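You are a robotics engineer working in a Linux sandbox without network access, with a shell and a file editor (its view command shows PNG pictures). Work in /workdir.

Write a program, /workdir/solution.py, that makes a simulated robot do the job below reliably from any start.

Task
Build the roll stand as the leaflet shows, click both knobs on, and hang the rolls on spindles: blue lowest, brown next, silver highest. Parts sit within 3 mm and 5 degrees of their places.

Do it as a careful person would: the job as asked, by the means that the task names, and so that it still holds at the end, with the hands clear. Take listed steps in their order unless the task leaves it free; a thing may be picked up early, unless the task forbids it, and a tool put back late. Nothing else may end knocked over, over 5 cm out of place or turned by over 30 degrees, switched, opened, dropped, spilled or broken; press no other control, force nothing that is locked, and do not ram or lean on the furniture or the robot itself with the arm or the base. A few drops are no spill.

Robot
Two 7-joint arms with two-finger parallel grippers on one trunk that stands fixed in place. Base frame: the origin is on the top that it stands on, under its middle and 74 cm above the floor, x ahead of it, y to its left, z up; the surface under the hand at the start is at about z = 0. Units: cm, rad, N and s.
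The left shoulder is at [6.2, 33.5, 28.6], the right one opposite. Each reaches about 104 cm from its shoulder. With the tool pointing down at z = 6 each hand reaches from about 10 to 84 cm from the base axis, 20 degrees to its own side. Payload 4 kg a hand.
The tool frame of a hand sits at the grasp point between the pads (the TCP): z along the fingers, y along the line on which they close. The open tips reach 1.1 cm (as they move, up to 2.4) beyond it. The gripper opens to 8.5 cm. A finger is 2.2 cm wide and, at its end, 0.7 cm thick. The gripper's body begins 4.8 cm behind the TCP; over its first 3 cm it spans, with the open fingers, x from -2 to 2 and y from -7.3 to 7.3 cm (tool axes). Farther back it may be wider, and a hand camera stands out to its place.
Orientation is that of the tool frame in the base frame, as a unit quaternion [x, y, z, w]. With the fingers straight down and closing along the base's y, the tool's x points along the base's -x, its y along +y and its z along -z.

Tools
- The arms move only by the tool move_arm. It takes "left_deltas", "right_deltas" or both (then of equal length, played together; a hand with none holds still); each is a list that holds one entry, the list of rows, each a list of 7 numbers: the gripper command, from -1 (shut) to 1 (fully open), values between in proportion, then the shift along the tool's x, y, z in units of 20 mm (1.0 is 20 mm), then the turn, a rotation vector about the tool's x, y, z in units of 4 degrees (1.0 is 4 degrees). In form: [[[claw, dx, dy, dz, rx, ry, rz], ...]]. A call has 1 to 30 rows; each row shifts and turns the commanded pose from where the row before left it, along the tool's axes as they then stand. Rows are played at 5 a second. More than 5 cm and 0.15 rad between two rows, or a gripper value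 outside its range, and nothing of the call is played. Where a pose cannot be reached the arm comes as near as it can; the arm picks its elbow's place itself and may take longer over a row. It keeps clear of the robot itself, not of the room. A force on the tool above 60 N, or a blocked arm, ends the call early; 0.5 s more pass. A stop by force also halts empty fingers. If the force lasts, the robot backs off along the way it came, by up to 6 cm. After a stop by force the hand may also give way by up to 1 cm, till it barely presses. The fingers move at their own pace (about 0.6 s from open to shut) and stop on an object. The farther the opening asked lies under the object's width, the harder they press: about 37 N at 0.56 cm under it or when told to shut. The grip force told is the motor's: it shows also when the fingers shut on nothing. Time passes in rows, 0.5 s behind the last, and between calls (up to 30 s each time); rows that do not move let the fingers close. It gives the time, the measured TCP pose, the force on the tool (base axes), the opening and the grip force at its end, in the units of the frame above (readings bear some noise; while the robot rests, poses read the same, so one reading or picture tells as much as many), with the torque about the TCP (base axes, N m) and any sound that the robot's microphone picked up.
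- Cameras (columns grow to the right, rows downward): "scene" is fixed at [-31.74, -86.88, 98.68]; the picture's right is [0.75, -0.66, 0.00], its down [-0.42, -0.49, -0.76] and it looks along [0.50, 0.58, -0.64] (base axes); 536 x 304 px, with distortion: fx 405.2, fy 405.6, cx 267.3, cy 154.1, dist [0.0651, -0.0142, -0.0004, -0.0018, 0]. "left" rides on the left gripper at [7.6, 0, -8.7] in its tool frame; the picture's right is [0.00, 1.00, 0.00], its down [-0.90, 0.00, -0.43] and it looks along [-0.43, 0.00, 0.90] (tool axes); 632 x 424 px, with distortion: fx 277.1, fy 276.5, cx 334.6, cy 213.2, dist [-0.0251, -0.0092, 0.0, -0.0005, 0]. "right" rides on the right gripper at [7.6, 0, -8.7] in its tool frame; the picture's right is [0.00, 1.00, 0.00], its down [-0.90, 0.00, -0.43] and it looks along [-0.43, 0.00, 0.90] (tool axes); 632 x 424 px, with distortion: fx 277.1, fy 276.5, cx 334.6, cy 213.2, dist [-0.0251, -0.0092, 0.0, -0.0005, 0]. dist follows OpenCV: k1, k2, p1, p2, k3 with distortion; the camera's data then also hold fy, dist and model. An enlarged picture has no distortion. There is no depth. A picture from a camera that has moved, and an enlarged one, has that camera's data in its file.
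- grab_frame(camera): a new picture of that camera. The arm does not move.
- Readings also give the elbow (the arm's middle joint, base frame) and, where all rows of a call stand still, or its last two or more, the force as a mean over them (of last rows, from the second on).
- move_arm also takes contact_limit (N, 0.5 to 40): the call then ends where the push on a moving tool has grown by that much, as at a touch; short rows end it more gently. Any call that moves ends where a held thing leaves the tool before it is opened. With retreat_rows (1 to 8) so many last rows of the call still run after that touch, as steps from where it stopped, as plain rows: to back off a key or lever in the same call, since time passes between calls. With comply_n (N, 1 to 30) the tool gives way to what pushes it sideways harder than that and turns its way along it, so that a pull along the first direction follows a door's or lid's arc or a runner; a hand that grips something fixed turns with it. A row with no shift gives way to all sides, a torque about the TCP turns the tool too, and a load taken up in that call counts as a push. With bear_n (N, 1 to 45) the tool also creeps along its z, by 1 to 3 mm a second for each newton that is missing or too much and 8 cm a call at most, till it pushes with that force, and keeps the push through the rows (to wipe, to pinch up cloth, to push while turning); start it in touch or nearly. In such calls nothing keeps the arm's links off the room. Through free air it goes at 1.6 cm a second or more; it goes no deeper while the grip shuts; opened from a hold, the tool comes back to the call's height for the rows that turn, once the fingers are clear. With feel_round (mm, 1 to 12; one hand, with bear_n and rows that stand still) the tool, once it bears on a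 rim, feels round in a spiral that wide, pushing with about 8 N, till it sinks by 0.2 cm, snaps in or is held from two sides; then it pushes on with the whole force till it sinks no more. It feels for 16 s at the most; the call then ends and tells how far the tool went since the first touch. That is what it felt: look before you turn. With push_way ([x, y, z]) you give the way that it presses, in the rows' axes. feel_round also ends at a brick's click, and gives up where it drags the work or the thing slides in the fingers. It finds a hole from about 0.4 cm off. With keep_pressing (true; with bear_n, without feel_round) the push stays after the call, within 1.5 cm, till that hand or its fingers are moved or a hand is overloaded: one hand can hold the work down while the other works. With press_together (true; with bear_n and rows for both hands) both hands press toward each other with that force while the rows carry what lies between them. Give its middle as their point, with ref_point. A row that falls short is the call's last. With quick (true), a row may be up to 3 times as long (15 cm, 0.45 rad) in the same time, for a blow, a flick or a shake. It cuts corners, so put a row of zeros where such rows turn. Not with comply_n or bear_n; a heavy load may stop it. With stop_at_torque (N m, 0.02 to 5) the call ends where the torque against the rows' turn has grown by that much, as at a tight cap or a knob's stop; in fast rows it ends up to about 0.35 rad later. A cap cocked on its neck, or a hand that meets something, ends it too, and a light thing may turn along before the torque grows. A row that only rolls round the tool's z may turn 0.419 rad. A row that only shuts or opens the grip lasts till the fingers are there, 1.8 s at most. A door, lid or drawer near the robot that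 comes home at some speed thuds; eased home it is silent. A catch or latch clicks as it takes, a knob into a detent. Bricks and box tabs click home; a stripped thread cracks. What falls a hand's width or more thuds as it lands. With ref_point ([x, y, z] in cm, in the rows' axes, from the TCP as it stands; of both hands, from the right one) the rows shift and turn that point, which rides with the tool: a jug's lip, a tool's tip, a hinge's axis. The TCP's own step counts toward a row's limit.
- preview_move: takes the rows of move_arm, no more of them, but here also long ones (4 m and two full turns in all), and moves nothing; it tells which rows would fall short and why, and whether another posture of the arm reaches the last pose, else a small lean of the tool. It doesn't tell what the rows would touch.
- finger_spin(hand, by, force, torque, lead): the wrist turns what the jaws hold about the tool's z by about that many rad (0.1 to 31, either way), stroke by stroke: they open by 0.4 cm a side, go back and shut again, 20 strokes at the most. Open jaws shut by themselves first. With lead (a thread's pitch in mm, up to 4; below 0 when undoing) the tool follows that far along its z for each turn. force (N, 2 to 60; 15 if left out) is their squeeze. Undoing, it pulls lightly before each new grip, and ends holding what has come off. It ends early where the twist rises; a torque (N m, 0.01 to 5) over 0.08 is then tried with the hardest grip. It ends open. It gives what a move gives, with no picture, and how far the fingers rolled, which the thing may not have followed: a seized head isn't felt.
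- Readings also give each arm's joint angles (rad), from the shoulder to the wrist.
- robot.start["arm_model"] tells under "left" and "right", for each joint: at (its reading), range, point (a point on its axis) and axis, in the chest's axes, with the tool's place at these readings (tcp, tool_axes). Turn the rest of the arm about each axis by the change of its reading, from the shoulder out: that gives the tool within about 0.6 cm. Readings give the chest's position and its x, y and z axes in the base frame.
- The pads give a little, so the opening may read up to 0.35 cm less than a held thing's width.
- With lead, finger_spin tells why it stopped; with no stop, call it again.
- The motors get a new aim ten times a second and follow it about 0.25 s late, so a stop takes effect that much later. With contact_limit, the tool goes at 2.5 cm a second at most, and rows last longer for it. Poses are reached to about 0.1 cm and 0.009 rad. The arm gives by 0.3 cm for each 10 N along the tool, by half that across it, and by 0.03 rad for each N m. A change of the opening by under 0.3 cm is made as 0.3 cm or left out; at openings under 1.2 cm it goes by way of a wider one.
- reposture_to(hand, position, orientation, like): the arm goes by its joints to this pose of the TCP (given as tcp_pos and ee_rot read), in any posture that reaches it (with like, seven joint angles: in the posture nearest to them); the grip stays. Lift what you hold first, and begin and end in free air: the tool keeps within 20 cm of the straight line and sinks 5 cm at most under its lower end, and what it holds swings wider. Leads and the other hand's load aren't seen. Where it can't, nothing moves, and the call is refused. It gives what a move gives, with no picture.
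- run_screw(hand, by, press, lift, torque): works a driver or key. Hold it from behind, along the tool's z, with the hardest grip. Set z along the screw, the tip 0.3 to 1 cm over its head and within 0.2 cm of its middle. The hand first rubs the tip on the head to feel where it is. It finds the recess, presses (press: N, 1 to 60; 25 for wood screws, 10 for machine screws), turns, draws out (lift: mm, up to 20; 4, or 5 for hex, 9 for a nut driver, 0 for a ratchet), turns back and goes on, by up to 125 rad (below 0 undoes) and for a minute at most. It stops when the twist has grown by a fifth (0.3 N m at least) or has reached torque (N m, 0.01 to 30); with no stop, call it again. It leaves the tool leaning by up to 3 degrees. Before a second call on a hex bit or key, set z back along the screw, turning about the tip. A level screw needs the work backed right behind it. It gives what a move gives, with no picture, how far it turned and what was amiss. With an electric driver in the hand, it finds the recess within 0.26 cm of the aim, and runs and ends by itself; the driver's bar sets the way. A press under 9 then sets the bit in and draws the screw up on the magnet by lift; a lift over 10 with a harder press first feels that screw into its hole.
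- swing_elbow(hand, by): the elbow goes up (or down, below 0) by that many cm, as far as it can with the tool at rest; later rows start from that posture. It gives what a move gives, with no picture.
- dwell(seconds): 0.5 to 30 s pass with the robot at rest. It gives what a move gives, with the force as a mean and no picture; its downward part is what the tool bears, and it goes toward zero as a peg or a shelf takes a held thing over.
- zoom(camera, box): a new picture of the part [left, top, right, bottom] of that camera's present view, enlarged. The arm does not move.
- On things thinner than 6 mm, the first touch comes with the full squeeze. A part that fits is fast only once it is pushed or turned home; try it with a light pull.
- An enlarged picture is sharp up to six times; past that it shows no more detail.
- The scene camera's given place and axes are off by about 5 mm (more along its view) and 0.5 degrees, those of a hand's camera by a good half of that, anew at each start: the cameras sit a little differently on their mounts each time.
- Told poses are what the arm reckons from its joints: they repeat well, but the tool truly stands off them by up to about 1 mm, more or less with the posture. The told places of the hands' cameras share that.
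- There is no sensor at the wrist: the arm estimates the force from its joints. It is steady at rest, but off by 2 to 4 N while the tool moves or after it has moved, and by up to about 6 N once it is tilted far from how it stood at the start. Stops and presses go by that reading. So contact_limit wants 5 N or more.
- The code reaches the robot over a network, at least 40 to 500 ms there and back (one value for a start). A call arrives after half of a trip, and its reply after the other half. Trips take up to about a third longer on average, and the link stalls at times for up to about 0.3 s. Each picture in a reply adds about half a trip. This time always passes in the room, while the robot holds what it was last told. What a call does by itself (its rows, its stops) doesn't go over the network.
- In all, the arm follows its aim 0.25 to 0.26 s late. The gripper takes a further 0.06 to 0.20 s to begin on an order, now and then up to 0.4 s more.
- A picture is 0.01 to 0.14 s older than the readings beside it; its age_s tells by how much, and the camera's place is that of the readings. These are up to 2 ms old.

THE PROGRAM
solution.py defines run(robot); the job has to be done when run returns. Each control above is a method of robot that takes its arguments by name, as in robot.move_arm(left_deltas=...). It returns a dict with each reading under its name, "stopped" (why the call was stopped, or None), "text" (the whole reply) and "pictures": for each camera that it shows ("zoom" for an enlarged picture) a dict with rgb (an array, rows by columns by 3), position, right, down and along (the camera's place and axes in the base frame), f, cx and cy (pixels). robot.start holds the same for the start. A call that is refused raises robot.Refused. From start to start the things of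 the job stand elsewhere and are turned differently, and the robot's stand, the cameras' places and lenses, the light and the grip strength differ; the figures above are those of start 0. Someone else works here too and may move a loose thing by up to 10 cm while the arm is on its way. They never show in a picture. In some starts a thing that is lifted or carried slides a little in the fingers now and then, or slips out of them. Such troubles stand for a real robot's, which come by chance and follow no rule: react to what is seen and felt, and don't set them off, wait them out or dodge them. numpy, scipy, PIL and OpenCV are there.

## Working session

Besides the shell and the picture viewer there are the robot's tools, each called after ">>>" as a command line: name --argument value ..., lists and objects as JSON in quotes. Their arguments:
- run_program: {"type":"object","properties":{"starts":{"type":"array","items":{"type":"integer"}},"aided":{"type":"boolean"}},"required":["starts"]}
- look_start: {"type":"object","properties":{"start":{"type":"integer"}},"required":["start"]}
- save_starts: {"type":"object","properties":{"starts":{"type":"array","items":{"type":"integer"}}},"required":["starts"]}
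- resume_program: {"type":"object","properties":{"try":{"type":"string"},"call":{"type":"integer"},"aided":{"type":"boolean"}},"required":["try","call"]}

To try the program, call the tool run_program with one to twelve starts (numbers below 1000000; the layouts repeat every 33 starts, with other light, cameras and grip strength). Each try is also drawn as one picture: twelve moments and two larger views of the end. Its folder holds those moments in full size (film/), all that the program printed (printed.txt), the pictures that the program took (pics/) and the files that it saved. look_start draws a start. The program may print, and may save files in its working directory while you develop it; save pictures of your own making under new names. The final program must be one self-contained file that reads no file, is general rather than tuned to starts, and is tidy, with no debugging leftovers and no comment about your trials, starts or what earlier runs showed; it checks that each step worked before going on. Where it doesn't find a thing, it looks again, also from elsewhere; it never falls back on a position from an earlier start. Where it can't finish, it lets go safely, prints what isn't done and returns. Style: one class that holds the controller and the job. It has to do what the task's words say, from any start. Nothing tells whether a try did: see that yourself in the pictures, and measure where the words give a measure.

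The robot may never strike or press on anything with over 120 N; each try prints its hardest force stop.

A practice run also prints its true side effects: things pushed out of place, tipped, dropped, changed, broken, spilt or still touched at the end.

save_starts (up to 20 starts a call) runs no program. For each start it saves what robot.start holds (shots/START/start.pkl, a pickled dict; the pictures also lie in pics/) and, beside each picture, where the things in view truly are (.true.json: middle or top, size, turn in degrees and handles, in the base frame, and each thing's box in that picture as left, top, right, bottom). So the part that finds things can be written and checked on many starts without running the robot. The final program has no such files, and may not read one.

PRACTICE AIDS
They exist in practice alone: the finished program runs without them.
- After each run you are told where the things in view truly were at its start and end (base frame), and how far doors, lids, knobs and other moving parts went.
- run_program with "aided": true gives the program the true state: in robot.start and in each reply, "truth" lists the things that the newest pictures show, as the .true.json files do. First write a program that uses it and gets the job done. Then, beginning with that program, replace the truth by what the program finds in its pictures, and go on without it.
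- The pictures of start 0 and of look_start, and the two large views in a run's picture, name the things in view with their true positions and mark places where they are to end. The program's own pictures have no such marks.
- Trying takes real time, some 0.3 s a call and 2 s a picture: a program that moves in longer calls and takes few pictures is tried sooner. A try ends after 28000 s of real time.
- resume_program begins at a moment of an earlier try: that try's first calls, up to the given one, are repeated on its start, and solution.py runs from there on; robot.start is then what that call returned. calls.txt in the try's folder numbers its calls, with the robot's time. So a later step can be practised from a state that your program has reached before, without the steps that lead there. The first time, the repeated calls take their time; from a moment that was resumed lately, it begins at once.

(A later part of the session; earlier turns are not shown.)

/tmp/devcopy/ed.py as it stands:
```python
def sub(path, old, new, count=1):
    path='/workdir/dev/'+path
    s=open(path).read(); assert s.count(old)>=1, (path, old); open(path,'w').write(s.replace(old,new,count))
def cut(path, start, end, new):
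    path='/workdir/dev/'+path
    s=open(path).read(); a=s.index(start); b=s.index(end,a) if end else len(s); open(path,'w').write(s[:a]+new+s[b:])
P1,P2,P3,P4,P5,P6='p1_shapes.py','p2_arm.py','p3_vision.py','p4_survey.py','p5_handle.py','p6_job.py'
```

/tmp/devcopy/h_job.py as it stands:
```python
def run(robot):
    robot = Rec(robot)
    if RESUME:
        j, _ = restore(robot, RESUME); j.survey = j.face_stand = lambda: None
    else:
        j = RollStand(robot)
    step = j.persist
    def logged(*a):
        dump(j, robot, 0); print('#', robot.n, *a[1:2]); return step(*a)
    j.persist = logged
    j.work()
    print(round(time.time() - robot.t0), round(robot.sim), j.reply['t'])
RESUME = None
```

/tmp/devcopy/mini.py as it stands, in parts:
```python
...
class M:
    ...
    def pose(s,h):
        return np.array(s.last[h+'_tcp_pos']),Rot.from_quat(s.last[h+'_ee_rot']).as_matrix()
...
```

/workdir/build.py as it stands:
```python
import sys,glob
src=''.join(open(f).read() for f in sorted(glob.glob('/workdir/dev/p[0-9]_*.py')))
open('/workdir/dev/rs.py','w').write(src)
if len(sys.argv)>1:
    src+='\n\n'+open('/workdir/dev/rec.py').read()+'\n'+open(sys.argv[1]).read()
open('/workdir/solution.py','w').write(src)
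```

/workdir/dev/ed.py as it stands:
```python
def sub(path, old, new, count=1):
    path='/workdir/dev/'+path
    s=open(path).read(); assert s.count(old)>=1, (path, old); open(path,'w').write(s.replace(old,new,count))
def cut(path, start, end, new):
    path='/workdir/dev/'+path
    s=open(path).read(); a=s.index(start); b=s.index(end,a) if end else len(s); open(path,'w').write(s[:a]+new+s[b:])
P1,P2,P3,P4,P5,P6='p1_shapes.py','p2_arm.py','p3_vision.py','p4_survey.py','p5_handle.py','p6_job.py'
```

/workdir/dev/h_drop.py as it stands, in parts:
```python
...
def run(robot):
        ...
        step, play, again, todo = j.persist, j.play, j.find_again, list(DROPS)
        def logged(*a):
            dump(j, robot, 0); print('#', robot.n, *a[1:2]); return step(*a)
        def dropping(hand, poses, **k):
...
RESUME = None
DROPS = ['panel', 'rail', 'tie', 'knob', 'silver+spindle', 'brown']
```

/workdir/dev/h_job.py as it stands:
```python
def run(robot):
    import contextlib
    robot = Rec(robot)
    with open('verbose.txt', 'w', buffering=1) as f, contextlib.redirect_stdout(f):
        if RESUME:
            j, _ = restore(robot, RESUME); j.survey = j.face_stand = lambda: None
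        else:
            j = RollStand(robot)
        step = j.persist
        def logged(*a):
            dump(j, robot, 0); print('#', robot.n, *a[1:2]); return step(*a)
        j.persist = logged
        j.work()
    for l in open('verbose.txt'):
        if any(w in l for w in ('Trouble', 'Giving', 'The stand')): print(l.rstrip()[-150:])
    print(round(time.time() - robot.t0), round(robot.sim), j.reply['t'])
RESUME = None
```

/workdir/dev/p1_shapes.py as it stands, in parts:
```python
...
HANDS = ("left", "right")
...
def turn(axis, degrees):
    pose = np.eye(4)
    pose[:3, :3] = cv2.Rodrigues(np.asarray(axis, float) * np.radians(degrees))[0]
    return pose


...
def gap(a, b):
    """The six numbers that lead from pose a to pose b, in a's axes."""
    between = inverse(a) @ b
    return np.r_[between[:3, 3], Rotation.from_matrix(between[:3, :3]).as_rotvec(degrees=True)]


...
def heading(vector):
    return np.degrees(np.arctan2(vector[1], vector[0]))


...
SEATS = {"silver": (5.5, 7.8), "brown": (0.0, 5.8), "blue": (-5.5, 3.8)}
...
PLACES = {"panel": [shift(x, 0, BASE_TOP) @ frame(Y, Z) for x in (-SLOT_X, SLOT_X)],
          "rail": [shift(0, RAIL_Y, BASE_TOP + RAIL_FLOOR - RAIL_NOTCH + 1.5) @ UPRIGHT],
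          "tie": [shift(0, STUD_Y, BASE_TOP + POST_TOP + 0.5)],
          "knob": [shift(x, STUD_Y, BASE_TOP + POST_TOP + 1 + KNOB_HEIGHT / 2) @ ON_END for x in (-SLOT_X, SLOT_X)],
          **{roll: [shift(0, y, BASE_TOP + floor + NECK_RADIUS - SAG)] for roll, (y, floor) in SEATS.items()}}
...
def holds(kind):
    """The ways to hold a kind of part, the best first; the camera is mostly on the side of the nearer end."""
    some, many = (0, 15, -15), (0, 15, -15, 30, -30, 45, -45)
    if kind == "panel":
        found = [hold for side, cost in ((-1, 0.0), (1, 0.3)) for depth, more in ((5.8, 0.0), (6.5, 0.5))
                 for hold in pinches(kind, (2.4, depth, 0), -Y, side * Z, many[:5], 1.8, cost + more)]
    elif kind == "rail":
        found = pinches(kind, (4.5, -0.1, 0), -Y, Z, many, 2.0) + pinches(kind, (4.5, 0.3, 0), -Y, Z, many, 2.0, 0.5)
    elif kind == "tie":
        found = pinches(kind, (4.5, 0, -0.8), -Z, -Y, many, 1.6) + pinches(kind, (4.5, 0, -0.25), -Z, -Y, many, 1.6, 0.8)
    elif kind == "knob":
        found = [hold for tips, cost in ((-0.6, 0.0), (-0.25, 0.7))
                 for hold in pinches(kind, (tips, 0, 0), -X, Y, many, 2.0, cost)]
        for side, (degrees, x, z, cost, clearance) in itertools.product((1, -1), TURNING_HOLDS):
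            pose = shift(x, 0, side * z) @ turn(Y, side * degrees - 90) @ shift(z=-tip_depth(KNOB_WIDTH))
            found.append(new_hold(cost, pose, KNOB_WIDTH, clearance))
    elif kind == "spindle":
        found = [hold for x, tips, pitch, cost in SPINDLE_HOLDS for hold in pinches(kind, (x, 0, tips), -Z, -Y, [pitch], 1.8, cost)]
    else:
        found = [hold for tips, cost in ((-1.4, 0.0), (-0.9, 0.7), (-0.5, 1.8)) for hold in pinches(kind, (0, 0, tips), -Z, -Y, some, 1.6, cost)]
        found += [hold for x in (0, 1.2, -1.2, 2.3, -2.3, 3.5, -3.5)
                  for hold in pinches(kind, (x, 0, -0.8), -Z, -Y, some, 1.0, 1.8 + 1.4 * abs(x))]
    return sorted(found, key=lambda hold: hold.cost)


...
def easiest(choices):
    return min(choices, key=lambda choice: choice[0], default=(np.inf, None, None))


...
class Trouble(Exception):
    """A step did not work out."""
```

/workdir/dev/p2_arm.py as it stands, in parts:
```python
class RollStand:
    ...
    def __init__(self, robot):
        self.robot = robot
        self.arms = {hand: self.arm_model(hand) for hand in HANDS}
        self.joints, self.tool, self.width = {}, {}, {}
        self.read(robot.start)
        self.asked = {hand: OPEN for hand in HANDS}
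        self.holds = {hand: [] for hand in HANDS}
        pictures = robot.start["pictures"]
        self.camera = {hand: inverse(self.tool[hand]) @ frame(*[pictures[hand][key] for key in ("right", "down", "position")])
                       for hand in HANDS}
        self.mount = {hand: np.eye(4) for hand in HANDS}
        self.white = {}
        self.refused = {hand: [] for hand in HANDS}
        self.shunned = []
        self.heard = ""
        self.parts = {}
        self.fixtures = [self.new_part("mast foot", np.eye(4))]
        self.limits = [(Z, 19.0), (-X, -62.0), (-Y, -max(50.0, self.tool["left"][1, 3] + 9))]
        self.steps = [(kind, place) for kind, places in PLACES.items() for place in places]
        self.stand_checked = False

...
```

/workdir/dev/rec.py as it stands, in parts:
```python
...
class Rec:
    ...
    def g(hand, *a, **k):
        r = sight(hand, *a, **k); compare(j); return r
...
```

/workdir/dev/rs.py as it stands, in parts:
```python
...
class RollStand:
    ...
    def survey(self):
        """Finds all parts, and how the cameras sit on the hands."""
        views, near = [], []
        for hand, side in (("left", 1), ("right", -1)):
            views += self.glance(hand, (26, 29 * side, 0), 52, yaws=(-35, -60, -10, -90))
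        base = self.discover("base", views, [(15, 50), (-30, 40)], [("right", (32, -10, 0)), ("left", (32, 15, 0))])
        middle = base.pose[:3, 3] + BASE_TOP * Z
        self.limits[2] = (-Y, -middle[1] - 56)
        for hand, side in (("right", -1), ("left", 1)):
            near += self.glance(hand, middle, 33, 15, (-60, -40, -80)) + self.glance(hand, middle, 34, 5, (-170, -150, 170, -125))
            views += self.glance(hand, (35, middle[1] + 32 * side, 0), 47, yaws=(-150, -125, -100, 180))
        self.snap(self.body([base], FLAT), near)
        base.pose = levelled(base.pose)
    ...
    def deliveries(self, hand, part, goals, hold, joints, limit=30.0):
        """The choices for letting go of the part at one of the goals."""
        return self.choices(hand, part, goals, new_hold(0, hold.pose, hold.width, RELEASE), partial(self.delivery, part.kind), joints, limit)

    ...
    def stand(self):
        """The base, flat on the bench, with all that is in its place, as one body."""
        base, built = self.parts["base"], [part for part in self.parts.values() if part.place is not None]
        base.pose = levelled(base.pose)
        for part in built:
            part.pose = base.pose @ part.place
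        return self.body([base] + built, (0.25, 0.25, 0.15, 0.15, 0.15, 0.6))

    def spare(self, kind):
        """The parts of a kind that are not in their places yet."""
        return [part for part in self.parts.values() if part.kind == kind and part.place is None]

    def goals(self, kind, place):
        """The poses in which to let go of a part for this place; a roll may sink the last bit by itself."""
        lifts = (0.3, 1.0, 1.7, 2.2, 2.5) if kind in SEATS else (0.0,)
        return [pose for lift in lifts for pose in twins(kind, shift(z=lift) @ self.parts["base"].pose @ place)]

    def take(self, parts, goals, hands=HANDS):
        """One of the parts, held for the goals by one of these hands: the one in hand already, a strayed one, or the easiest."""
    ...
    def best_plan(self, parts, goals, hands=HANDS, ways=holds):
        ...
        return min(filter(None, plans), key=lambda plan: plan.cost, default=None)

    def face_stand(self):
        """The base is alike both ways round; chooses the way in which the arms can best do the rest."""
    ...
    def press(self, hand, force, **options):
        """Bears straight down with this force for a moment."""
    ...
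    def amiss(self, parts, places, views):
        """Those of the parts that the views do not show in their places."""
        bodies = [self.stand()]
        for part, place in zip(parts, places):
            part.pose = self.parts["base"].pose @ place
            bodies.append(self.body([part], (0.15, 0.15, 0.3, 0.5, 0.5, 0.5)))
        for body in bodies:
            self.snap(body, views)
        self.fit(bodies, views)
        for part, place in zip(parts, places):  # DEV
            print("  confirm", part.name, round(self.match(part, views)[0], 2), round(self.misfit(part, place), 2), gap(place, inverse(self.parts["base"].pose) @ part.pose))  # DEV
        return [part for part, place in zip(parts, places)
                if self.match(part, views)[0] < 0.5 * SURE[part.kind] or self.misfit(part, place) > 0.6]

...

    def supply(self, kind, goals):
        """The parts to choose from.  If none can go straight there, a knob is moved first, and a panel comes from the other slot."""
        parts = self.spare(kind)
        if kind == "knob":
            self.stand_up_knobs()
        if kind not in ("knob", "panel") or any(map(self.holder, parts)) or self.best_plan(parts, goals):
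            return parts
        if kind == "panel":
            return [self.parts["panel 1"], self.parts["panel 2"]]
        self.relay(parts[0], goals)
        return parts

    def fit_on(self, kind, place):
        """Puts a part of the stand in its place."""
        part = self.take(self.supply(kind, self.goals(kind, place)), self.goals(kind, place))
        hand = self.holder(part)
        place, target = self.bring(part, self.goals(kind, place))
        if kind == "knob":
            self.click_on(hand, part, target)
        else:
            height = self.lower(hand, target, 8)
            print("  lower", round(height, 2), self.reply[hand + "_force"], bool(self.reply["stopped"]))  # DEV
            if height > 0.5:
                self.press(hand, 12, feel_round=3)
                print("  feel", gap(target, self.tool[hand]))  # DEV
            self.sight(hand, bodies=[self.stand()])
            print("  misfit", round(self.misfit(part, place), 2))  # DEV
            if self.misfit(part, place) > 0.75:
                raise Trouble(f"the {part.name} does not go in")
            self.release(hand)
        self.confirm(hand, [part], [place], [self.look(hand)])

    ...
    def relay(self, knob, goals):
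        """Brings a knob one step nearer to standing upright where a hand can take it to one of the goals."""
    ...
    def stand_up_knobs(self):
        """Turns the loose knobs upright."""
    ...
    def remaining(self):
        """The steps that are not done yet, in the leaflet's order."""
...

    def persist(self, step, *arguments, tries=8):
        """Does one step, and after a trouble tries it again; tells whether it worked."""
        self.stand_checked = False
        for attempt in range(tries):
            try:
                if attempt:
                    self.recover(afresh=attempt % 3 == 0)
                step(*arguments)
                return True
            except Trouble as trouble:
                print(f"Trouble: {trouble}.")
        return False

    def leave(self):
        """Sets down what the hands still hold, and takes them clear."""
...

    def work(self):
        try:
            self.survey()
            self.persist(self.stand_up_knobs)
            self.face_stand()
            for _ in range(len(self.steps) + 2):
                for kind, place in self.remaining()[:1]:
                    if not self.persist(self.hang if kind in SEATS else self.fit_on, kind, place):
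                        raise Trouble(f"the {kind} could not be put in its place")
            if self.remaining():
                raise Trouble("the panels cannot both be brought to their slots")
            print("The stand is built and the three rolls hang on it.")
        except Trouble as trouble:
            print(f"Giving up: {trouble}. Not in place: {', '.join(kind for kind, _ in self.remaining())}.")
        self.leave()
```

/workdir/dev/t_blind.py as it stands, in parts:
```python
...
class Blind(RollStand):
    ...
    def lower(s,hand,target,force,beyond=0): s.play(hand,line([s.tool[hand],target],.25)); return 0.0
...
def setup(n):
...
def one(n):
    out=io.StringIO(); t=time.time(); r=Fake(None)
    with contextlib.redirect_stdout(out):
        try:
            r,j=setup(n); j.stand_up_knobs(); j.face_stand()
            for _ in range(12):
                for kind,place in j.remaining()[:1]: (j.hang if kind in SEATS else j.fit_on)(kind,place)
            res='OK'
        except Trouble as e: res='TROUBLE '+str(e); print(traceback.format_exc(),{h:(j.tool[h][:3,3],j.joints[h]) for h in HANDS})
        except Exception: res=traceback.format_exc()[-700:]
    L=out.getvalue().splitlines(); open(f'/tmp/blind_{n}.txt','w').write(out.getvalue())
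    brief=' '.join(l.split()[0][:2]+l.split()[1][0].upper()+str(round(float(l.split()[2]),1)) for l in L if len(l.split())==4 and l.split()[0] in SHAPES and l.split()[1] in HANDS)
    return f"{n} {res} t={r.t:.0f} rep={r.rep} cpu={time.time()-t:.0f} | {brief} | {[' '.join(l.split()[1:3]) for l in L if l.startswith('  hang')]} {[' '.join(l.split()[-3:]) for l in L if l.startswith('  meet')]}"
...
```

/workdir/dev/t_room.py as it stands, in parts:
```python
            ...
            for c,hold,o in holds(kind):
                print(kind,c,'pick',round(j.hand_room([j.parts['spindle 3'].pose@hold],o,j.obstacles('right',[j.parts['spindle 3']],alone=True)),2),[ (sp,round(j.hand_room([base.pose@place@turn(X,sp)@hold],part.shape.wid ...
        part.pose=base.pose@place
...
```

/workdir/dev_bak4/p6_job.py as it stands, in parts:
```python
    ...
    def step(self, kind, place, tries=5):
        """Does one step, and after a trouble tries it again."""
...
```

View /workdir/pics/m1.png

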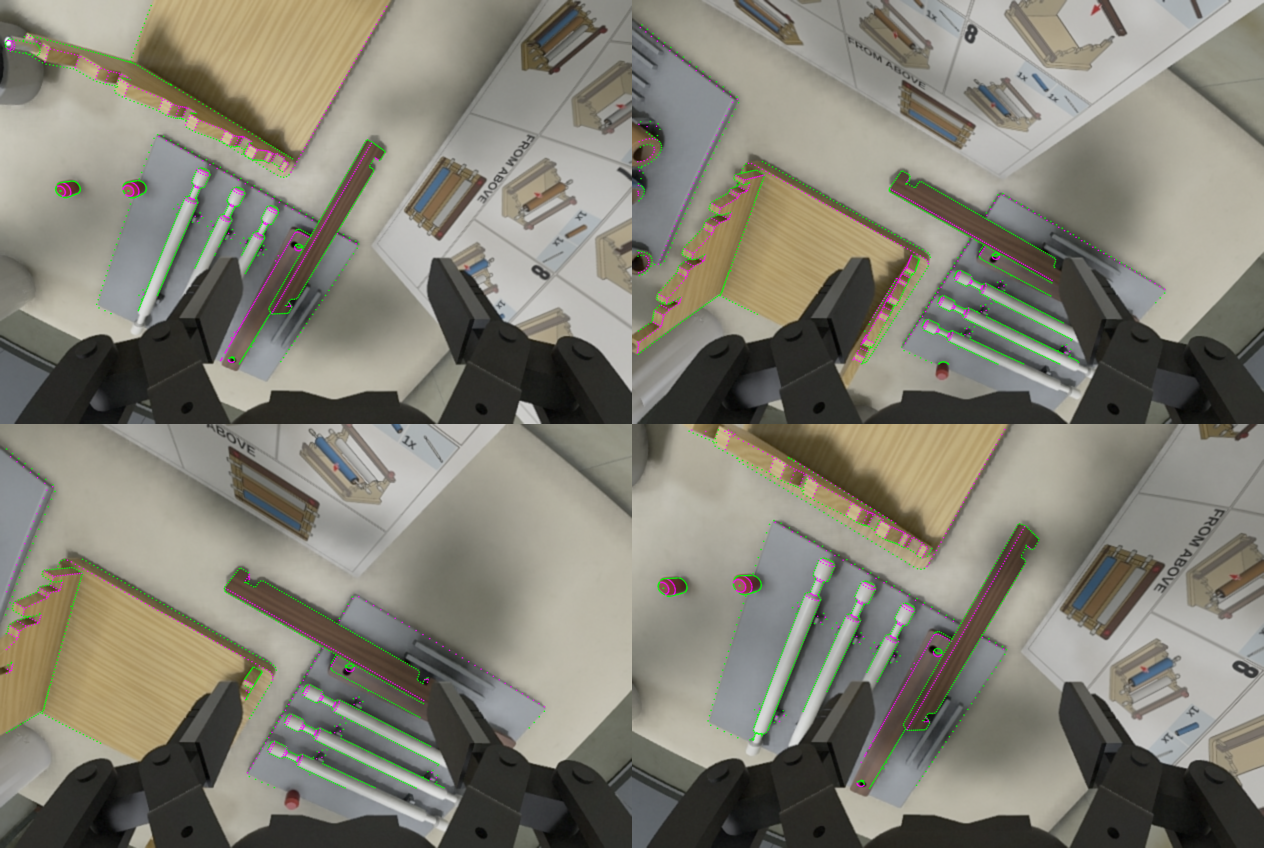

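```bash
cd /workdir/dev; python3 - <<'EOF'
from ed import *
sub(P6,'''            if height > 0.5:
                self.press(hand, 12, feel_round=3)
                print("  feel", gap(target, self.tool[hand]))  # DEV
''','''            for spiral in (3, 4):
                if self.tool[hand][2, 3] > target[2, 3] + 0.5:
                    self.press(hand, 12, feel_round=spiral)
                    print("  feel", gap(target, self.tool[hand]))  # DEV
''')
sub(P6,'''            height = self.lower(hand, target, 8)
            print("  lower", round(height, 2), self''','''            self.lower(hand, target, 8)
            print("  lower", round(self.tool[hand][2, 3] - target[2, 3], 2), self''')
cut(P6,'    def supply(self','    def fit_on','''    def ready_knobs(self, goals):
        """Sees to it that a loose knob stands upright where a hand can take it to one of the goals."""
        self.stand_up_knobs()
        knobs = self.spare("knob")
        if not any(map(self.holder, knobs)) and not self.best_plan(knobs, goals):
            self.relay(knobs[0], goals)

''')
sub(P6,'''        part = self.take(self.supply(kind, self.goals(kind, place)), self.goals(kind, place))
''','''        if kind == "knob":
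            self.ready_knobs(self.goals(kind, place))
        part = self.take(self.spare(kind), self.goals(kind, place))
''')
cut(P6,'    def work(self):',None,'''    def work(self):
        try:
            if not self.persist(self.survey, tries=2, recovery=False):
                raise Trouble("not all parts could be found")
            self.persist(self.stand_up_knobs)
            self.face_stand()
            for kind, place in self.remaining():
                if not self.persist(self.hang if kind in SEATS else self.fit_on, kind, place):
                    raise Trouble(f"the {kind} could not be put in its place")
            print("The stand is built and the three rolls hang on it.")
        except Trouble as trouble:
            print(f"Giving up: {trouble}. Not in place: {', '.join(kind for kind, _ in self.remaining())}.")
        self.leave()
''')
sub(P6,'def persist(self, step, *arguments, tries=8):','def persist(self, step, *arguments, tries=8, recovery=True):')
sub(P6,'                if attempt:\n','                if attempt and recovery:\n')
sub(P2,'''        self.limits = [(Z, 19.0), (-X, -62.0), (-Y, -max(50.0, self.tool["left"][1, 3] + 9))]
''','''        self.limits = []
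''')
sub(P4,'''        views, near = [], []
        for hand, side in (("left", 1), ("right", -1)):
''','''        views, near, self.parts = [], [], {}
        self.limits = [(Z, 19.0), (-X, -62.0), (-Y, -max(50.0, self.robot.start["left_tcp_pos"][1] + 9))]
        for hand, side in (("left", 1), ("right", -1)):
''')
for h in ('h_job.py','h_drop.py'):
    sub(h,'def logged(*a):','def logged(*a, **k):'); sub(h,'return step(*a)','return step(*a, **k)')
sub('h_drop.py',"DROPS = ['panel', 'rail', 'tie', 'knob', 'silver+spindle', 'brown']","DROPS = ['knob', 'silver+spindle', 'brown', 'spindle']")
sub('t_blind.py','''            for _ in range(12):
                for kind,place in j.remaining()[:1]: (j.hang''','''            for kind,place in j.remaining(): (j.hang''')
EOF
grep -c "^panel" /tmp/blind_*.txt | grep -v ":2"; cd ..; python3 build.py dev/h_drop.py; python3 tab2.py | cut -c1-150 | head -36
```

```text
/tmp/blind_16.txt:3
/tmp/blind_22.txt:3
/tmp/blind_26.txt:3
/tmp/blind_6.txt:3
/tmp/blind_all.txt:0
0 B(32,3;-151) L(61,11;-91) P(42,36;-90) tie(44,-32;-90) blue(30,36,3.8;-90) brn(37,36,3.9;-90) foil(16,23,2.5;-171 t4) K(17,-36,1.1) 
1 B(27,19;-92) L(63,23;-91) P(41,52;-99) tie(44,-13;-90) blue(28,54,3.8;-99) brn(36,53,3.9;-99) foil(13,51,2.3;111 t6) K(12,-11,1.1) K(21,-6,2.1) 
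2 B(30,14;62) L(63,10;-90) P(43,49;-92) tie(44,-22;-90) blue(31,49,3.8;-92) brn(38,49,3.9;-92) foil(14,47,2.4;-171 t4) K(9,-6,1.1) K(23,-18,2.1) 
3 B(32,-3;83) L(58,-4;-91) P(37,35;-87) tie(39,-37;-90) blue(25,34,3.8;-87) brn(32,34,3.9;-87) foil(11,22,2.5;-175 t4) K(4,-45,1.1) 
4 B(34,-12;91) L(62,-10;-90) P(38,21;-98) tie(42,-43;-91) blue(31,7,3.0;174) brn(33,22,3.9;-98) foil(8,18,2.4;151 t4) K(12,-27,1.1) K(13,-39,1.1) 
5 B(37,14;-96) L(62,12;-90) P(44,45;-90) tie(44,-22;-90) blue(32,45,3.8;-90) brn(39,45,3.9;-90) foil(17,50,1.7;-89) K(15,-20,1.1) K(16,-7,1.1) 
6 B(29,22;-6) L(63,21;-90) P(44,57;-90) tie(44,-12;-90) blue(32,48,3.7;-88 t6) brn(39,57,3.9;-90) foil(15,47,1.7;101) K(7,-17,1.1) K(15,-14,1.1) 
7 B(25,-4;-91) L(57,-7;-90) P(38,32;-86) tie(38,-35;-91) blue(25,31,3.8;-86) brn(32,32,3.9;-86) foil(8,19,2.3;-28 t4) K(18,-41,2.1) 
8 B(30,-1;-88) L(58,1;-89) P(39,32;-88) tie(39,-37;-90) blue(26,32,3.8;-88) brn(34,32,3.9;-88) foil(11,21,2.4;-12 t4) 
9 B(32,-10;173) L(63,-6;-90) P(38,23;-86) tie(44,-42;-90) blue(26,22,3.8;-86) brn(33,23,3.9;-86) foil(10,21,2.4;18 t4) K(14,-38,1.1) K(25,-28,2.1) 
10 B(34,11;-96) L(62,12;-90) P(42,44;-98) tie(42,-25;-93) blue(30,46,3.8;-98) brn(37,45,3.9;-98) foil(14,49,2.4;16 t4) K(15,-11,1.1) K(22,-28,2.1) 
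11 B(33,11;-1) L(63,9;-90) P(41,48;-93) tie(44,-22;-90) blue(29,49,3.8;-93) brn(36,49,3.9;-93) foil(17,37,2.7;-71) K(8,-16,1.1) K(10,-8,1.1) 
12 B(29,11;98) L(63,12;-89) P(40,52;-71) tie(44,-22;-90) blue(28,48,3.8;-71) brn(35,50,3.9;-71) foil(7,48,1.8;-72 t84) K(5,-20,1.1) K(11,-9,1.1) 
13 B(34,6;178) L(62,6;-90) P(41,39;-94) tie(44,-27;-89) blue(29,40,3.8;-94) brn(36,39,3.9;-94) foil(22,40,3.5;-94) K(17,-12,1.1) K(22,-35,2.1) 
14 B(37,20;-6) L(62,22;-90) P(41,53;-99) tie(44,-12;-90) blue(29,55,3.8;-99) brn(36,54,3.9;-99) foil(12,54,2.3;-63 t5) K(19,-18,1.0 t90) K(23,-11,2.1)
15 B(38,10;-92) L(62,13;-91) P(40,42;-89) tie(43,-26;-91) blue(16,55,3.0;16 t121) brn(35,42,3.9;-89) foil(20,29,3.0;83 t6) K(14,-16,1.1) K(21,-23,2.1)
16 B(31,21;-12) L(62,22;-90) P(38,57;-88) tie(43,-11;-92) blue(25,56,3.8;-88) brn(32,56,3.9;-88) foil(11,50,2.4;60 t6) K(10,-14,1.1) K(24,-1,2.1) 
17 B(36,22;-89) L(62,22;-90) P(44,55;-90) tie(44,-11;-89) blue(32,55,3.8;-90) brn(39,55,3.9;-90) foil(14,50,1.7;115) K(10,2,1.1) K(17,1,1.1 t180) 
18 B(35,7;-84) L(62,6;-90) P(44,40;-90) tie(44,-28;-91) blue(32,49,3.6;-93 t6) brn(39,40,3.9;-90) foil(16,27,1.7;96) K(13,-28,1.1) K(18,-21,1.1) 
19 B(37,2;-78) L(63,5;-89) P(44,35;-90) tie(44,-32;-90) blue(32,35,3.8;-90) brn(39,35,3.9;-90) foil(19,42,1.7;-90) K(17,-21,1.1) K(22,-36,2.1) 
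20 B(29,12;-161) L(63,5;-89) P(44,45;-90) tie(44,-22;-90) blue(32,45,3.8;-90) brn(39,45,3.9;-90) foil(16,38,1.7;-93) K(19,-7,1.1) 
21 B(33,21;24) L(62,22;-90) P(44,55;-87) tie(44,-12;-90) blue(31,54,3.8;-87) brn(38,54,3.9;-87) foil(14,51,1.7;-83) K(12,-11,1.1) K(24,-2,2.1) 
22 B(28,20;-15) L(62,22;-90) P(42,53;-87) tie(44,-12;-90) blue(30,52,3.8;-87) brn(37,53,3.9;-87) foil(17,54,2.6;152 t5) K(17,3,1.1) K(18,-7,1.1) 
23 B(27,-2;-4) L(63,-3;-90) P(41,36;-80) tie(44,-32;-90) blue(29,33,3.8;-80) brn(36,35,3.9;-80) foil(17,12,1.7;10 t120) K(18,-20,1.1) K(21,-27,2.1) 
24 B(36,-6;4) L(62,2;-90) P(42,35;-85) tie(43,-36;-89) blue(30,34,3.8;-85) brn(37,35,3.9;-85) foil(15,21,2.4;4 t4) K(16,-34,1.1) K(22,-22,2.1) 
25 B(30,-11;168) L(62,-8;-90) P(42,28;-87) tie(44,-42;-90) blue(30,27,3.8;-87) brn(37,28,3.9;-87) foil(16,16,2.5;152 t5) K(16,-36,1.1) K(22,-41,2.1) 
26 B(28,23;-178) L(62,22;-90) P(41,60;-82) tie(44,-12;-90) blue(29,59,3.8;-82) brn(36,60,3.9;-82) foil(12,48,2.3;-130 t4) K(12,1,1.1) K(19,3,1.0 t90) 
27 B(33,-8;-2) L(62,-8;-90) P(44,25;-90) tie(43,-43;-91) blue(32,25,3.8;-90) brn(39,25,3.9;-90) K(15,-32,1.1) K(17,-40,1.1) 
28 B(30,23;-102) L(63,22;-89) P(44,55;-90) tie(43,-10;-87) blue(32,55,3.8;-90) brn(39,55,3.9;-90) foil(14,52,1.7;-98) K(6,-11,1.1) K(22,5,1.0 t90) 
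29 B(30,13;84) L(61,17;-89) P(42,45;-92) tie(44,-22;-90) blue(29,46,3.8;-92) brn(37,46,3.9;-92) foil(22,46,3.5;-92) K(9,-23,1.1) K(15,-11,1.1) 
30 B(34,10;-18) L(62,14;-90) P(39,46;-95) tie(43,-25;-89) blue(26,46,3.8;-95) brn(33,46,3.9;-95) foil(8,44,2.3;9 t3) K(5,-23,1.1) K(22,-10,2.1) 
31 B(30,10;3) L(63,11;-91) P(43,44;-83) tie(44,-22;-90) blue(30,42,3.8;-83) brn(38,43,3.9;-83) foil(15,44,2.4;171 t4) K(11,-16,1.1) K(17,-10,1.1) 
32 B(35,-11;-175) L(62,-8;-90) P(40,28;-77) tie(44,-44;-89) blue(28,25,3.8;-77) brn(35,27,3.9;-77) foil(15,17,2.4;-119 t6) K(17,-35,1.1) K(22,-47,2.1)
```

```bash
cd /workdir/dev; time OMP_NUM_THREADS=1 python3 t_blind.py 6 7 16 22 | cut -c1-330
```

```text
6 TROUBLE neither hand gets a good hold on the panel 1 t=81 rep=0 cpu=79 | paL1.4 paL0.6 | [] ['45 45 170', '45 45 170']
7 OK t=433 rep=4 cpu=190 | paL2.0 paL1.5 raR0.7 tiR0.4 knR1.9 knR6.2 siR4.9 spL1.9 brL2.8 spR2.1 blL4.5 spR2.2 | ['45.0 0.3', '35.0 0.3', '20.0 2.5'] ['0 15 -90', '0 15 90', '0 15 90']
16 TROUBLE neither hand gets a good hold on the panel 1 t=86 rep=1 cpu=79 | paL1.3 paL0.6 | [] ['45 45 170', '45 45 170']
22 TROUBLE neither hand gets a good hold on the panel 2 t=89 rep=1 cpu=51 | paL1.3 paL0.6 | [] ['45 45 170', '45 45 170']
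real	3m29.406s
user	6m30.038s
sys	0m4.680s
```

```bash
cd /workdir/dev; cut -c1-200 /tmp/blind_22.txt | head -30; cat > /tmp/d5.py <<'EOF'
import sys; sys.path.insert(0,'/workdir/dev')
from t_blind import *
for n in (6,16,22,26):
  r,j=setup(n)
  for flip in (0,180):
    j.parts['base'].pose=j.parts['base'].pose@turn(Z,flip)
    for place in PLACES['panel']:
        p=j.parts['panel 1']; g=j.goals('panel',place)
        print(n,flip,g[0][:3,3].round(),round(heading(g[0][:3,0])),[[round(easiest(j.deliveries(h,p,g,hold,j.joints[h]))[0],1) for hold in holds('panel')[:8]] for h in HANDS])
EOF
OMP_NUM_THREADS=1 python3 /tmp/d5.py | sed 's/np.float64//g'
```

```text
facing [8.  1.5 0.6 1.1 1.3 1.1 3.8 2.3 4.5] [1.3 8.  0.9 0.8 0.8 1.  3.6 2.1 4.4]
panel left 1.33 0.0
 pick panel 1 left [0. 0. 0. 0. 0. 0.] 1.0 100
  hand [0. 0. 0. 0. 0.] 1.00
  hand [0. 0. 0. 0. 0.] 1.00 [0. 0. 0. 0. 0.] 1.00
  stand 1.00
  hand [0. 0. 0. 0. 0.] 1.00 [0. 0. 0. 0. 0.] 1.00
  stand 1.00
  lower 0.0 [0, 0, 0] False
  hand [0. 0. 0. 0. 0.] 1.00 [0. 0. 0. 0. 0.] 1.00
  misfit 0.0
  confirm panel 1 1.0 0.0 [0. 0. 0. 0. 0. 0.]
panel left 0.62 29
 pick panel 2 left [0. 0. 0. 0. 0. 0.] 1.0 100
  hand [0. 0. 0. 0. 0.] 1.00
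  meet [34. 16. 25.] 45 45 170
 pick panel 2 right [0. 0. 0. 0. 0. 0.] 1.0 100
  hand [0. 0. 0. 0. 0.] 1.00
  meet [ 34. -16.  25.] 45 45 170
 pick panel 2 left [0. 0. 0. 0. 0. 0.] 1.0 100
  hand [0. 0. 0. 0. 0.] 1.00
Traceback (most recent call last):
  File "/workdir/dev/t_blind.py", line 75, in one
    for kind,place in j.remaining(): (j.hang if kind in SEATS else j.fit_on)(kind,place)
                                     ~~~~~~~~~~~~~~~~~~~~~~~~~~~~~~~~~~~~~~~^^^^^^^^^^^^
  File "/workdir/dev/rs.py", line 2000, in fit_on
    part = self.take(self.spare(kind), self.goals(kind, place))
  File "/workdir/dev/rs.py", line 1892, in take
    raise Trouble(f"neither hand gets a good hold on the {part.name}")
rs.Trouble: neither hand gets a good hold on the panel 2
6 0 [17. 23.  2.] 84 [[inf, inf, inf, inf, inf, inf, (1.4), (1.7)], [(0.5), (0.5), (1.1), (1.0), (1.1), (1.0), (1.3), (1.5)]]
6 0 [40. 20.  2.] 84 [[(0.5), (0.3), (1.0), (0.9), (1.0), (0.9), (1.5), (1.4)], [(2.0), (1.6), (1.2), (0.9), (1.2), (0.9), (1.7), (1.4)]]
6 180 [40. 20.  2.] -96 [[(0.4), (0.5), (0.8), (1.1), (0.8), (1.1), (1.4), (1.6)], [(0.6), (0.9), (3.0), (3.4), (2.9), (3.2), inf, inf]]
6 180 [17. 23.  2.] -96 [[inf, inf, inf, inf, inf, inf, inf, inf], [(0.5), (0.5), (1.4), (1.6), (1.4), (1.6), inf, inf]]
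16 0 [20. 24.  2.] 78 [[inf, inf, inf, inf, inf, inf, (1.4), (1.6)], [(0.6), (0.5), (1.1), (1.0), (1.1), (1.0), (1.3), (1.5)]]
16 0 [42. 19.  2.] 78 [[(0.5), (0.4), (1.0), (0.9), (1.0), (0.9), (1.5), (1.4)], [(2.0), (1.6), (1.2), (0.9), (1.2), (0.9), (1.7), (1.4)]]
16 180 [42. 19.  2.] -102 [[(0.4), (0.5), (0.9), (1.1), (0.9), (1.1), (1.4), (1.6)], [(0.6), (1.0), (2.9), (3.2), inf, inf, inf, inf]]
16 180 [20. 24.  2.] -102 [[inf, inf, inf, inf, inf, inf, inf, inf], [(0.5), (0.6), (1.8), (1.9), (1.8), (1.9), inf, inf]]
22 0 [17. 23.  2.] 75 [[inf, inf, inf, inf, inf, inf, (1.4), (1.7)], [(0.5), (0.5), (0.9), (1.0), (0.9), (1.0), (1.5), (1.5)]]
22 0 [39. 17.  2.] 75 [[(0.5), (0.4), (1.0), (0.9), (1.0), (0.9), (1.5), (1.4)], [(1.4), (0.9), (1.3), (1.0), (1.3), (1.0), (1.4), (1.4)]]
22 180 [39. 17.  2.] -105 [[(0.4), (0.5), (0.9), (1.1), (0.9), (1.1), (1.4), (1.6)], [(0.5), (0.9), (2.1), (2.6), (2.2), (2.7), inf, inf]]
22 180 [17. 23.  2.] -105 [[inf, inf, inf, inf, inf, inf, inf, inf], [(0.5), (0.5), (1.5), (1.6), (1.6), (1.7), inf, inf]]
26 0 [40. 24.  2.] -88 [[(0.3), (0.5), (0.8), (1.1), (0.8), (1.1), (1.3), (1.7)], [(1.2), (1.5), inf, inf, inf, inf, inf, inf]]
26 0 [17. 23.  2.] -88 [[inf, inf, inf, inf, inf, inf, inf, inf], [(0.4), (0.6), inf, (1.6), inf, (1.7), inf, inf]]
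26 180 [17. 23.  2.] 92 [[inf, inf, inf, inf, inf, inf, (1.5), (1.7)], [(0.7), inf, (1.1), (0.9), (1.1), (0.9), (1.4), (1.4)]]
26 180 [40. 24.  2.] 92 [[(0.6), (0.3), (1.0), (0.8), (1.0), (0.8), (1.5), (1.4)], [(2.6), (2.3), (1.2), (0.9), (1.2), (0.9), (1.7), (1.3)]]
```

```bash
cd /workdir/dev; python3 - <<'EOF'
from ed import *
cut(P6,'    def ready_knobs(self','    def fit_on','''    def supply(self, kind, goals):
        """The parts to choose from.  If none can go straight there, a knob is moved first, and a panel comes from the other slot."""
        parts = self.spare(kind)
        if kind == "knob":
            self.stand_up_knobs()
        if kind not in ("knob", "panel") or any(map(self.holder, parts)) or self.best_plan(parts, goals):
            return parts
        if kind == "knob":
            self.relay(parts[0], goals)
        elif not any(part.strayed for part in parts):
            return [self.parts["panel 1"], self.parts["panel 2"]]
        return parts

''')
sub(P6,'''        if kind == "knob":
            self.ready_knobs(self.goals(kind, place))
        part = self.take(self.spare(kind), self.goals(kind, place))
''','''        part = self.take(self.supply(kind, self.goals(kind, place)), self.goals(kind, place))
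''')
sub(P6,'''            for kind, place in self.remaining():
                if not self.persist(self.hang if kind in SEATS else self.fit_on, kind, place):
                    raise Trouble(f"the {kind} could not be put in its place")
''','''            for _ in range(len(self.steps) + 2):
                for kind, place in self.remaining()[:1]:
                    if not self.persist(self.hang if kind in SEATS else self.fit_on, kind, place):
                        raise Trouble(f"the {kind} could not be put in its place")
            if self.remaining():
                raise Trouble("the panels cannot both be brought to their slots")
''')
sub(P6,'''        for part, place in zip(parts, places):
            part.place = place
        self.stand()
''','''        for part, place in zip(parts, places):
            part.place, part.strayed = place, False
        self.stand()
''')
sub('t_blind.py','''            for kind,place in j.remaining(): (j.hang''','''            for _ in range(12):
                for kind,place in j.remaining()[:1]: (j.hang''')
EOF
cd ..; python3 build.py dev/h_drop.py; cd dev;  time OMP_NUM_THREADS=1 python3 t_blind.py 6 22 | cut -c1-330; (for i in $(seq 1 8); do sleep 200; top -b -n1 | head -14 | tail -8; done > /tmp/top.txt 2>&1 &)
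```

```text
6 OK t=412 rep=3 cpu=213 | paL1.4 paR1.3 paL0.7 raL0.6 tiR0.8 knL0.9 knL0.8 siL5.8 spR2.1 brL2.2 spR1.8 blL6.7 spR2.2 | ['54.0 0.3', '45.0 0.3', '20.0 2.5'] ['0 15 90', '0 15 90', '0 25 90']
22 OK t=415 rep=1 cpu=154 | paL1.3 paR0.7 paL0.7 raL0.6 tiR0.8 knR0.8 knL0.9 siL3.9 spR2.5 brL1.9 spR1.8 blL4.2 spR2.2 | ['70.0 0.3', '45.0 0.3', '27.0 2.5'] ['0 15 90', '0 15 90', '0 25 90']
real	3m33.394s
user	5m40.243s
sys	0m1.735s
```

>>> run_program --starts '[171,172]' --aided true

```text
start 171: the program ran to its end; ended at 916 s after 491 calls; force stops 0; side effects: none; picture: runs/025_start171/film.png
truly, at the start (base frame, cm): roll stand base middle [28.6, 21.6, 1.0], turned -6.0 degrees; stepped end panel middle [43.9, 56.7, 8.9], turned -90.0 degrees; stepped end panel middle [48.6, 56.7, 8.9], turned -90.0 degrees; roll spindle middle [28.7, -12.0, 2.6], turned -90.0 degrees; small freezer bag roll middle [31.6, 48.3, 3.7], turned -88.0 degrees; roll spindle middle [33.5, -12.0, 2.6], turned -90.0 degrees; small parchment roll middle [38.7, 56.6, 3.9], turned -90.0 degrees; roll spindle middle [38.3, -12.0, 2.6], turned -90.0 degrees; small foil roll middle [14.6, 47.4, 1.7], turned 101.0 degrees; notched rail middle [48.8, -12.0, 2.5], turned -90.0 degrees; tie bar middle [43.6, -12.0, 2.3], turned -90.0 degrees; stud knob middle [15.2, -14.5, 1.1], turned -178.0 degrees; stud knob middle [7.4, -17.1, 1.1], turned -9.0 degrees; grey draining board middle [36.0, -12.0, 1.2], turned -90.0 degrees; grey draining board middle [35.4, 56.6, 1.8], turned -90.0 degrees; roll stand leaflet middle [63.0, 20.8, 13.3], turned -90.0 degrees
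truly, at the end (base frame, cm): roll stand base middle [28.7, 21.6, 1.0], turned -6.0 degrees; stepped end panel middle [15.8, 16.5, 9.9], turned -98.0 degrees; stepped end panel middle [38.3, 14.0, 9.9], turned -98.0 degrees; roll spindle middle [28.7, -12.0, 2.6], turned -90.0 degrees; small freezer bag roll middle [31.5, 48.3, 3.7], turned -88.0 degrees; roll spindle middle [33.5, -12.0, 2.6], turned -90.0 degrees; small parchment roll middle [38.7, 56.6, 3.9], turned -90.0 degrees; roll spindle middle [38.3, -12.0, 2.6], turned -90.0 degrees; small foil roll middle [14.6, 47.4, 1.7], turned 101.0 degrees; notched rail middle [27.4, 10.6, 13.4], turned 175.0 degrees; tie bar middle [27.9, 13.0, 12.1], turned -6.0 degrees; stud knob middle [52.2, 31.0, 1.1], turned 31.0 degrees; stud knob middle [7.4, -17.1, 1.1], turned -9.0 degrees; roll stand leaflet middle [63.0, 20.8, 13.3], turned -90.0 degrees; grey draining board middle [35.4, 56.6, 1.8], turned -90.0 degrees; grey draining board middle [36.0, -12.0, 1.2], turned -90.0 degrees
Trouble: the tie does not go in.
Trouble: the tie does not sit in its place.
Trouble: the tie does not sit in its place.
Trouble: the tie does not sit in its place.
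Trouble: the right hand has no proper hold on the tie (0.0).
Trouble: the knob 2 slipped out of the left hand.
Trouble: the knob did not click.
Trouble: no hand can take the knob.
Trouble: no hand can take the knob.
Trouble: no hand can take the knob.
Trouble: no hand can take the knob.
Trouble: no hand can take the knob.
Trouble: no hand can take the knob.
Giving up: the knob could not be put in its place. Not in place: knob, knob, silver, brown, blue.
2155 1914 915.9

start 172: the program ran to its end; ended at 648 s after 301 calls; force stops 0; side effects: none; picture: runs/025_start172/film.png
truly, at the start (base frame, cm): roll stand base middle [24.6, -3.7, 1.0], turned -91.0 degrees; stepped end panel middle [37.7, 31.9, 8.9], turned -86.0 degrees; stepped end panel middle [42.4, 32.2, 8.9], turned -86.0 degrees; roll spindle middle [22.9, -34.4, 2.6], turned -91.0 degrees; small freezer bag roll middle [25.2, 31.0, 3.8], turned -86.0 degrees; roll spindle middle [27.7, -34.5, 2.6], turned -91.0 degrees; small parchment roll middle [32.5, 31.5, 3.9], turned -86.0 degrees; roll spindle middle [32.5, -34.6, 2.6], turned -91.0 degrees; small foil roll middle [7.8, 19.2, 2.3], turned -28.0 degrees; notched rail middle [43.0, -34.7, 2.5], turned -91.0 degrees; tie bar middle [37.8, -34.7, 2.3], turned -91.0 degrees; stud knob middle [17.8, -40.7, 2.1], turned 110.0 degrees; stud knob middle [15.6, -25.4, 2.1], turned -26.0 degrees; roll stand leaflet middle [57.0, -7.0, 13.3], turned -90.0 degrees; grey draining board middle [30.2, -34.5, 1.2], turned -91.0 degrees
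truly, at the end (base frame, cm): roll stand base middle [24.6, -3.7, 1.0], turned -91.0 degrees; stepped end panel middle [24.7, 7.6, 8.9], turned 179.0 degrees; stepped end panel middle [24.5, -15.0, 8.9], turned 179.0 degrees; roll spindle middle [22.9, -34.4, 2.6], turned -91.0 degrees; small freezer bag roll middle [25.2, 31.0, 3.8], turned -86.0 degrees; roll spindle middle [27.7, -34.5, 2.6], turned -91.0 degrees; small parchment roll middle [32.5, 31.5, 3.9], turned -86.0 degrees; roll spindle middle [32.5, -34.6, 2.6], turned -91.0 degrees; small foil roll middle [7.8, 19.2, 2.3], turned -28.0 degrees; notched rail middle [33.8, -3.9, 4.7], turned -91.0 degrees; tie bar middle [15.3, -3.6, 15.1], turned -91.0 degrees; stud knob middle [19.4, 5.5, 3.1], turned 77.0 degrees; stud knob middle [15.1, -14.9, 16.6], turned -28.0 degrees; grey draining board middle [29.2, 31.3, 1.8], turned -86.0 degrees; roll stand leaflet middle [57.0, -7.0, 13.3], turned -90.0 degrees
Trouble: the knob 1 slipped out of the right hand.
  bore 0.91 1.65Trouble: the knob 1 cannot be put in as it was held.
  bore 0.91 1.49Trouble: the knob 1 cannot be put in as it was held.
  bore 0.90 1.51Trouble: the knob 1 cannot be put in as it was held.
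Trouble: the knob 1 cannot be stood up within reach of its stud.
Trouble: the knob 1 cannot be stood up within reach of its stud.
Trouble: the knob 1 cannot be stood up within reach of its stud.
Trouble: the knob 1 cannot be stood up within reach of its stud.
Giving up: the knob could not be put in its place. Not in place: knob, silver, brown, blue.
1499 1260 647.5
```

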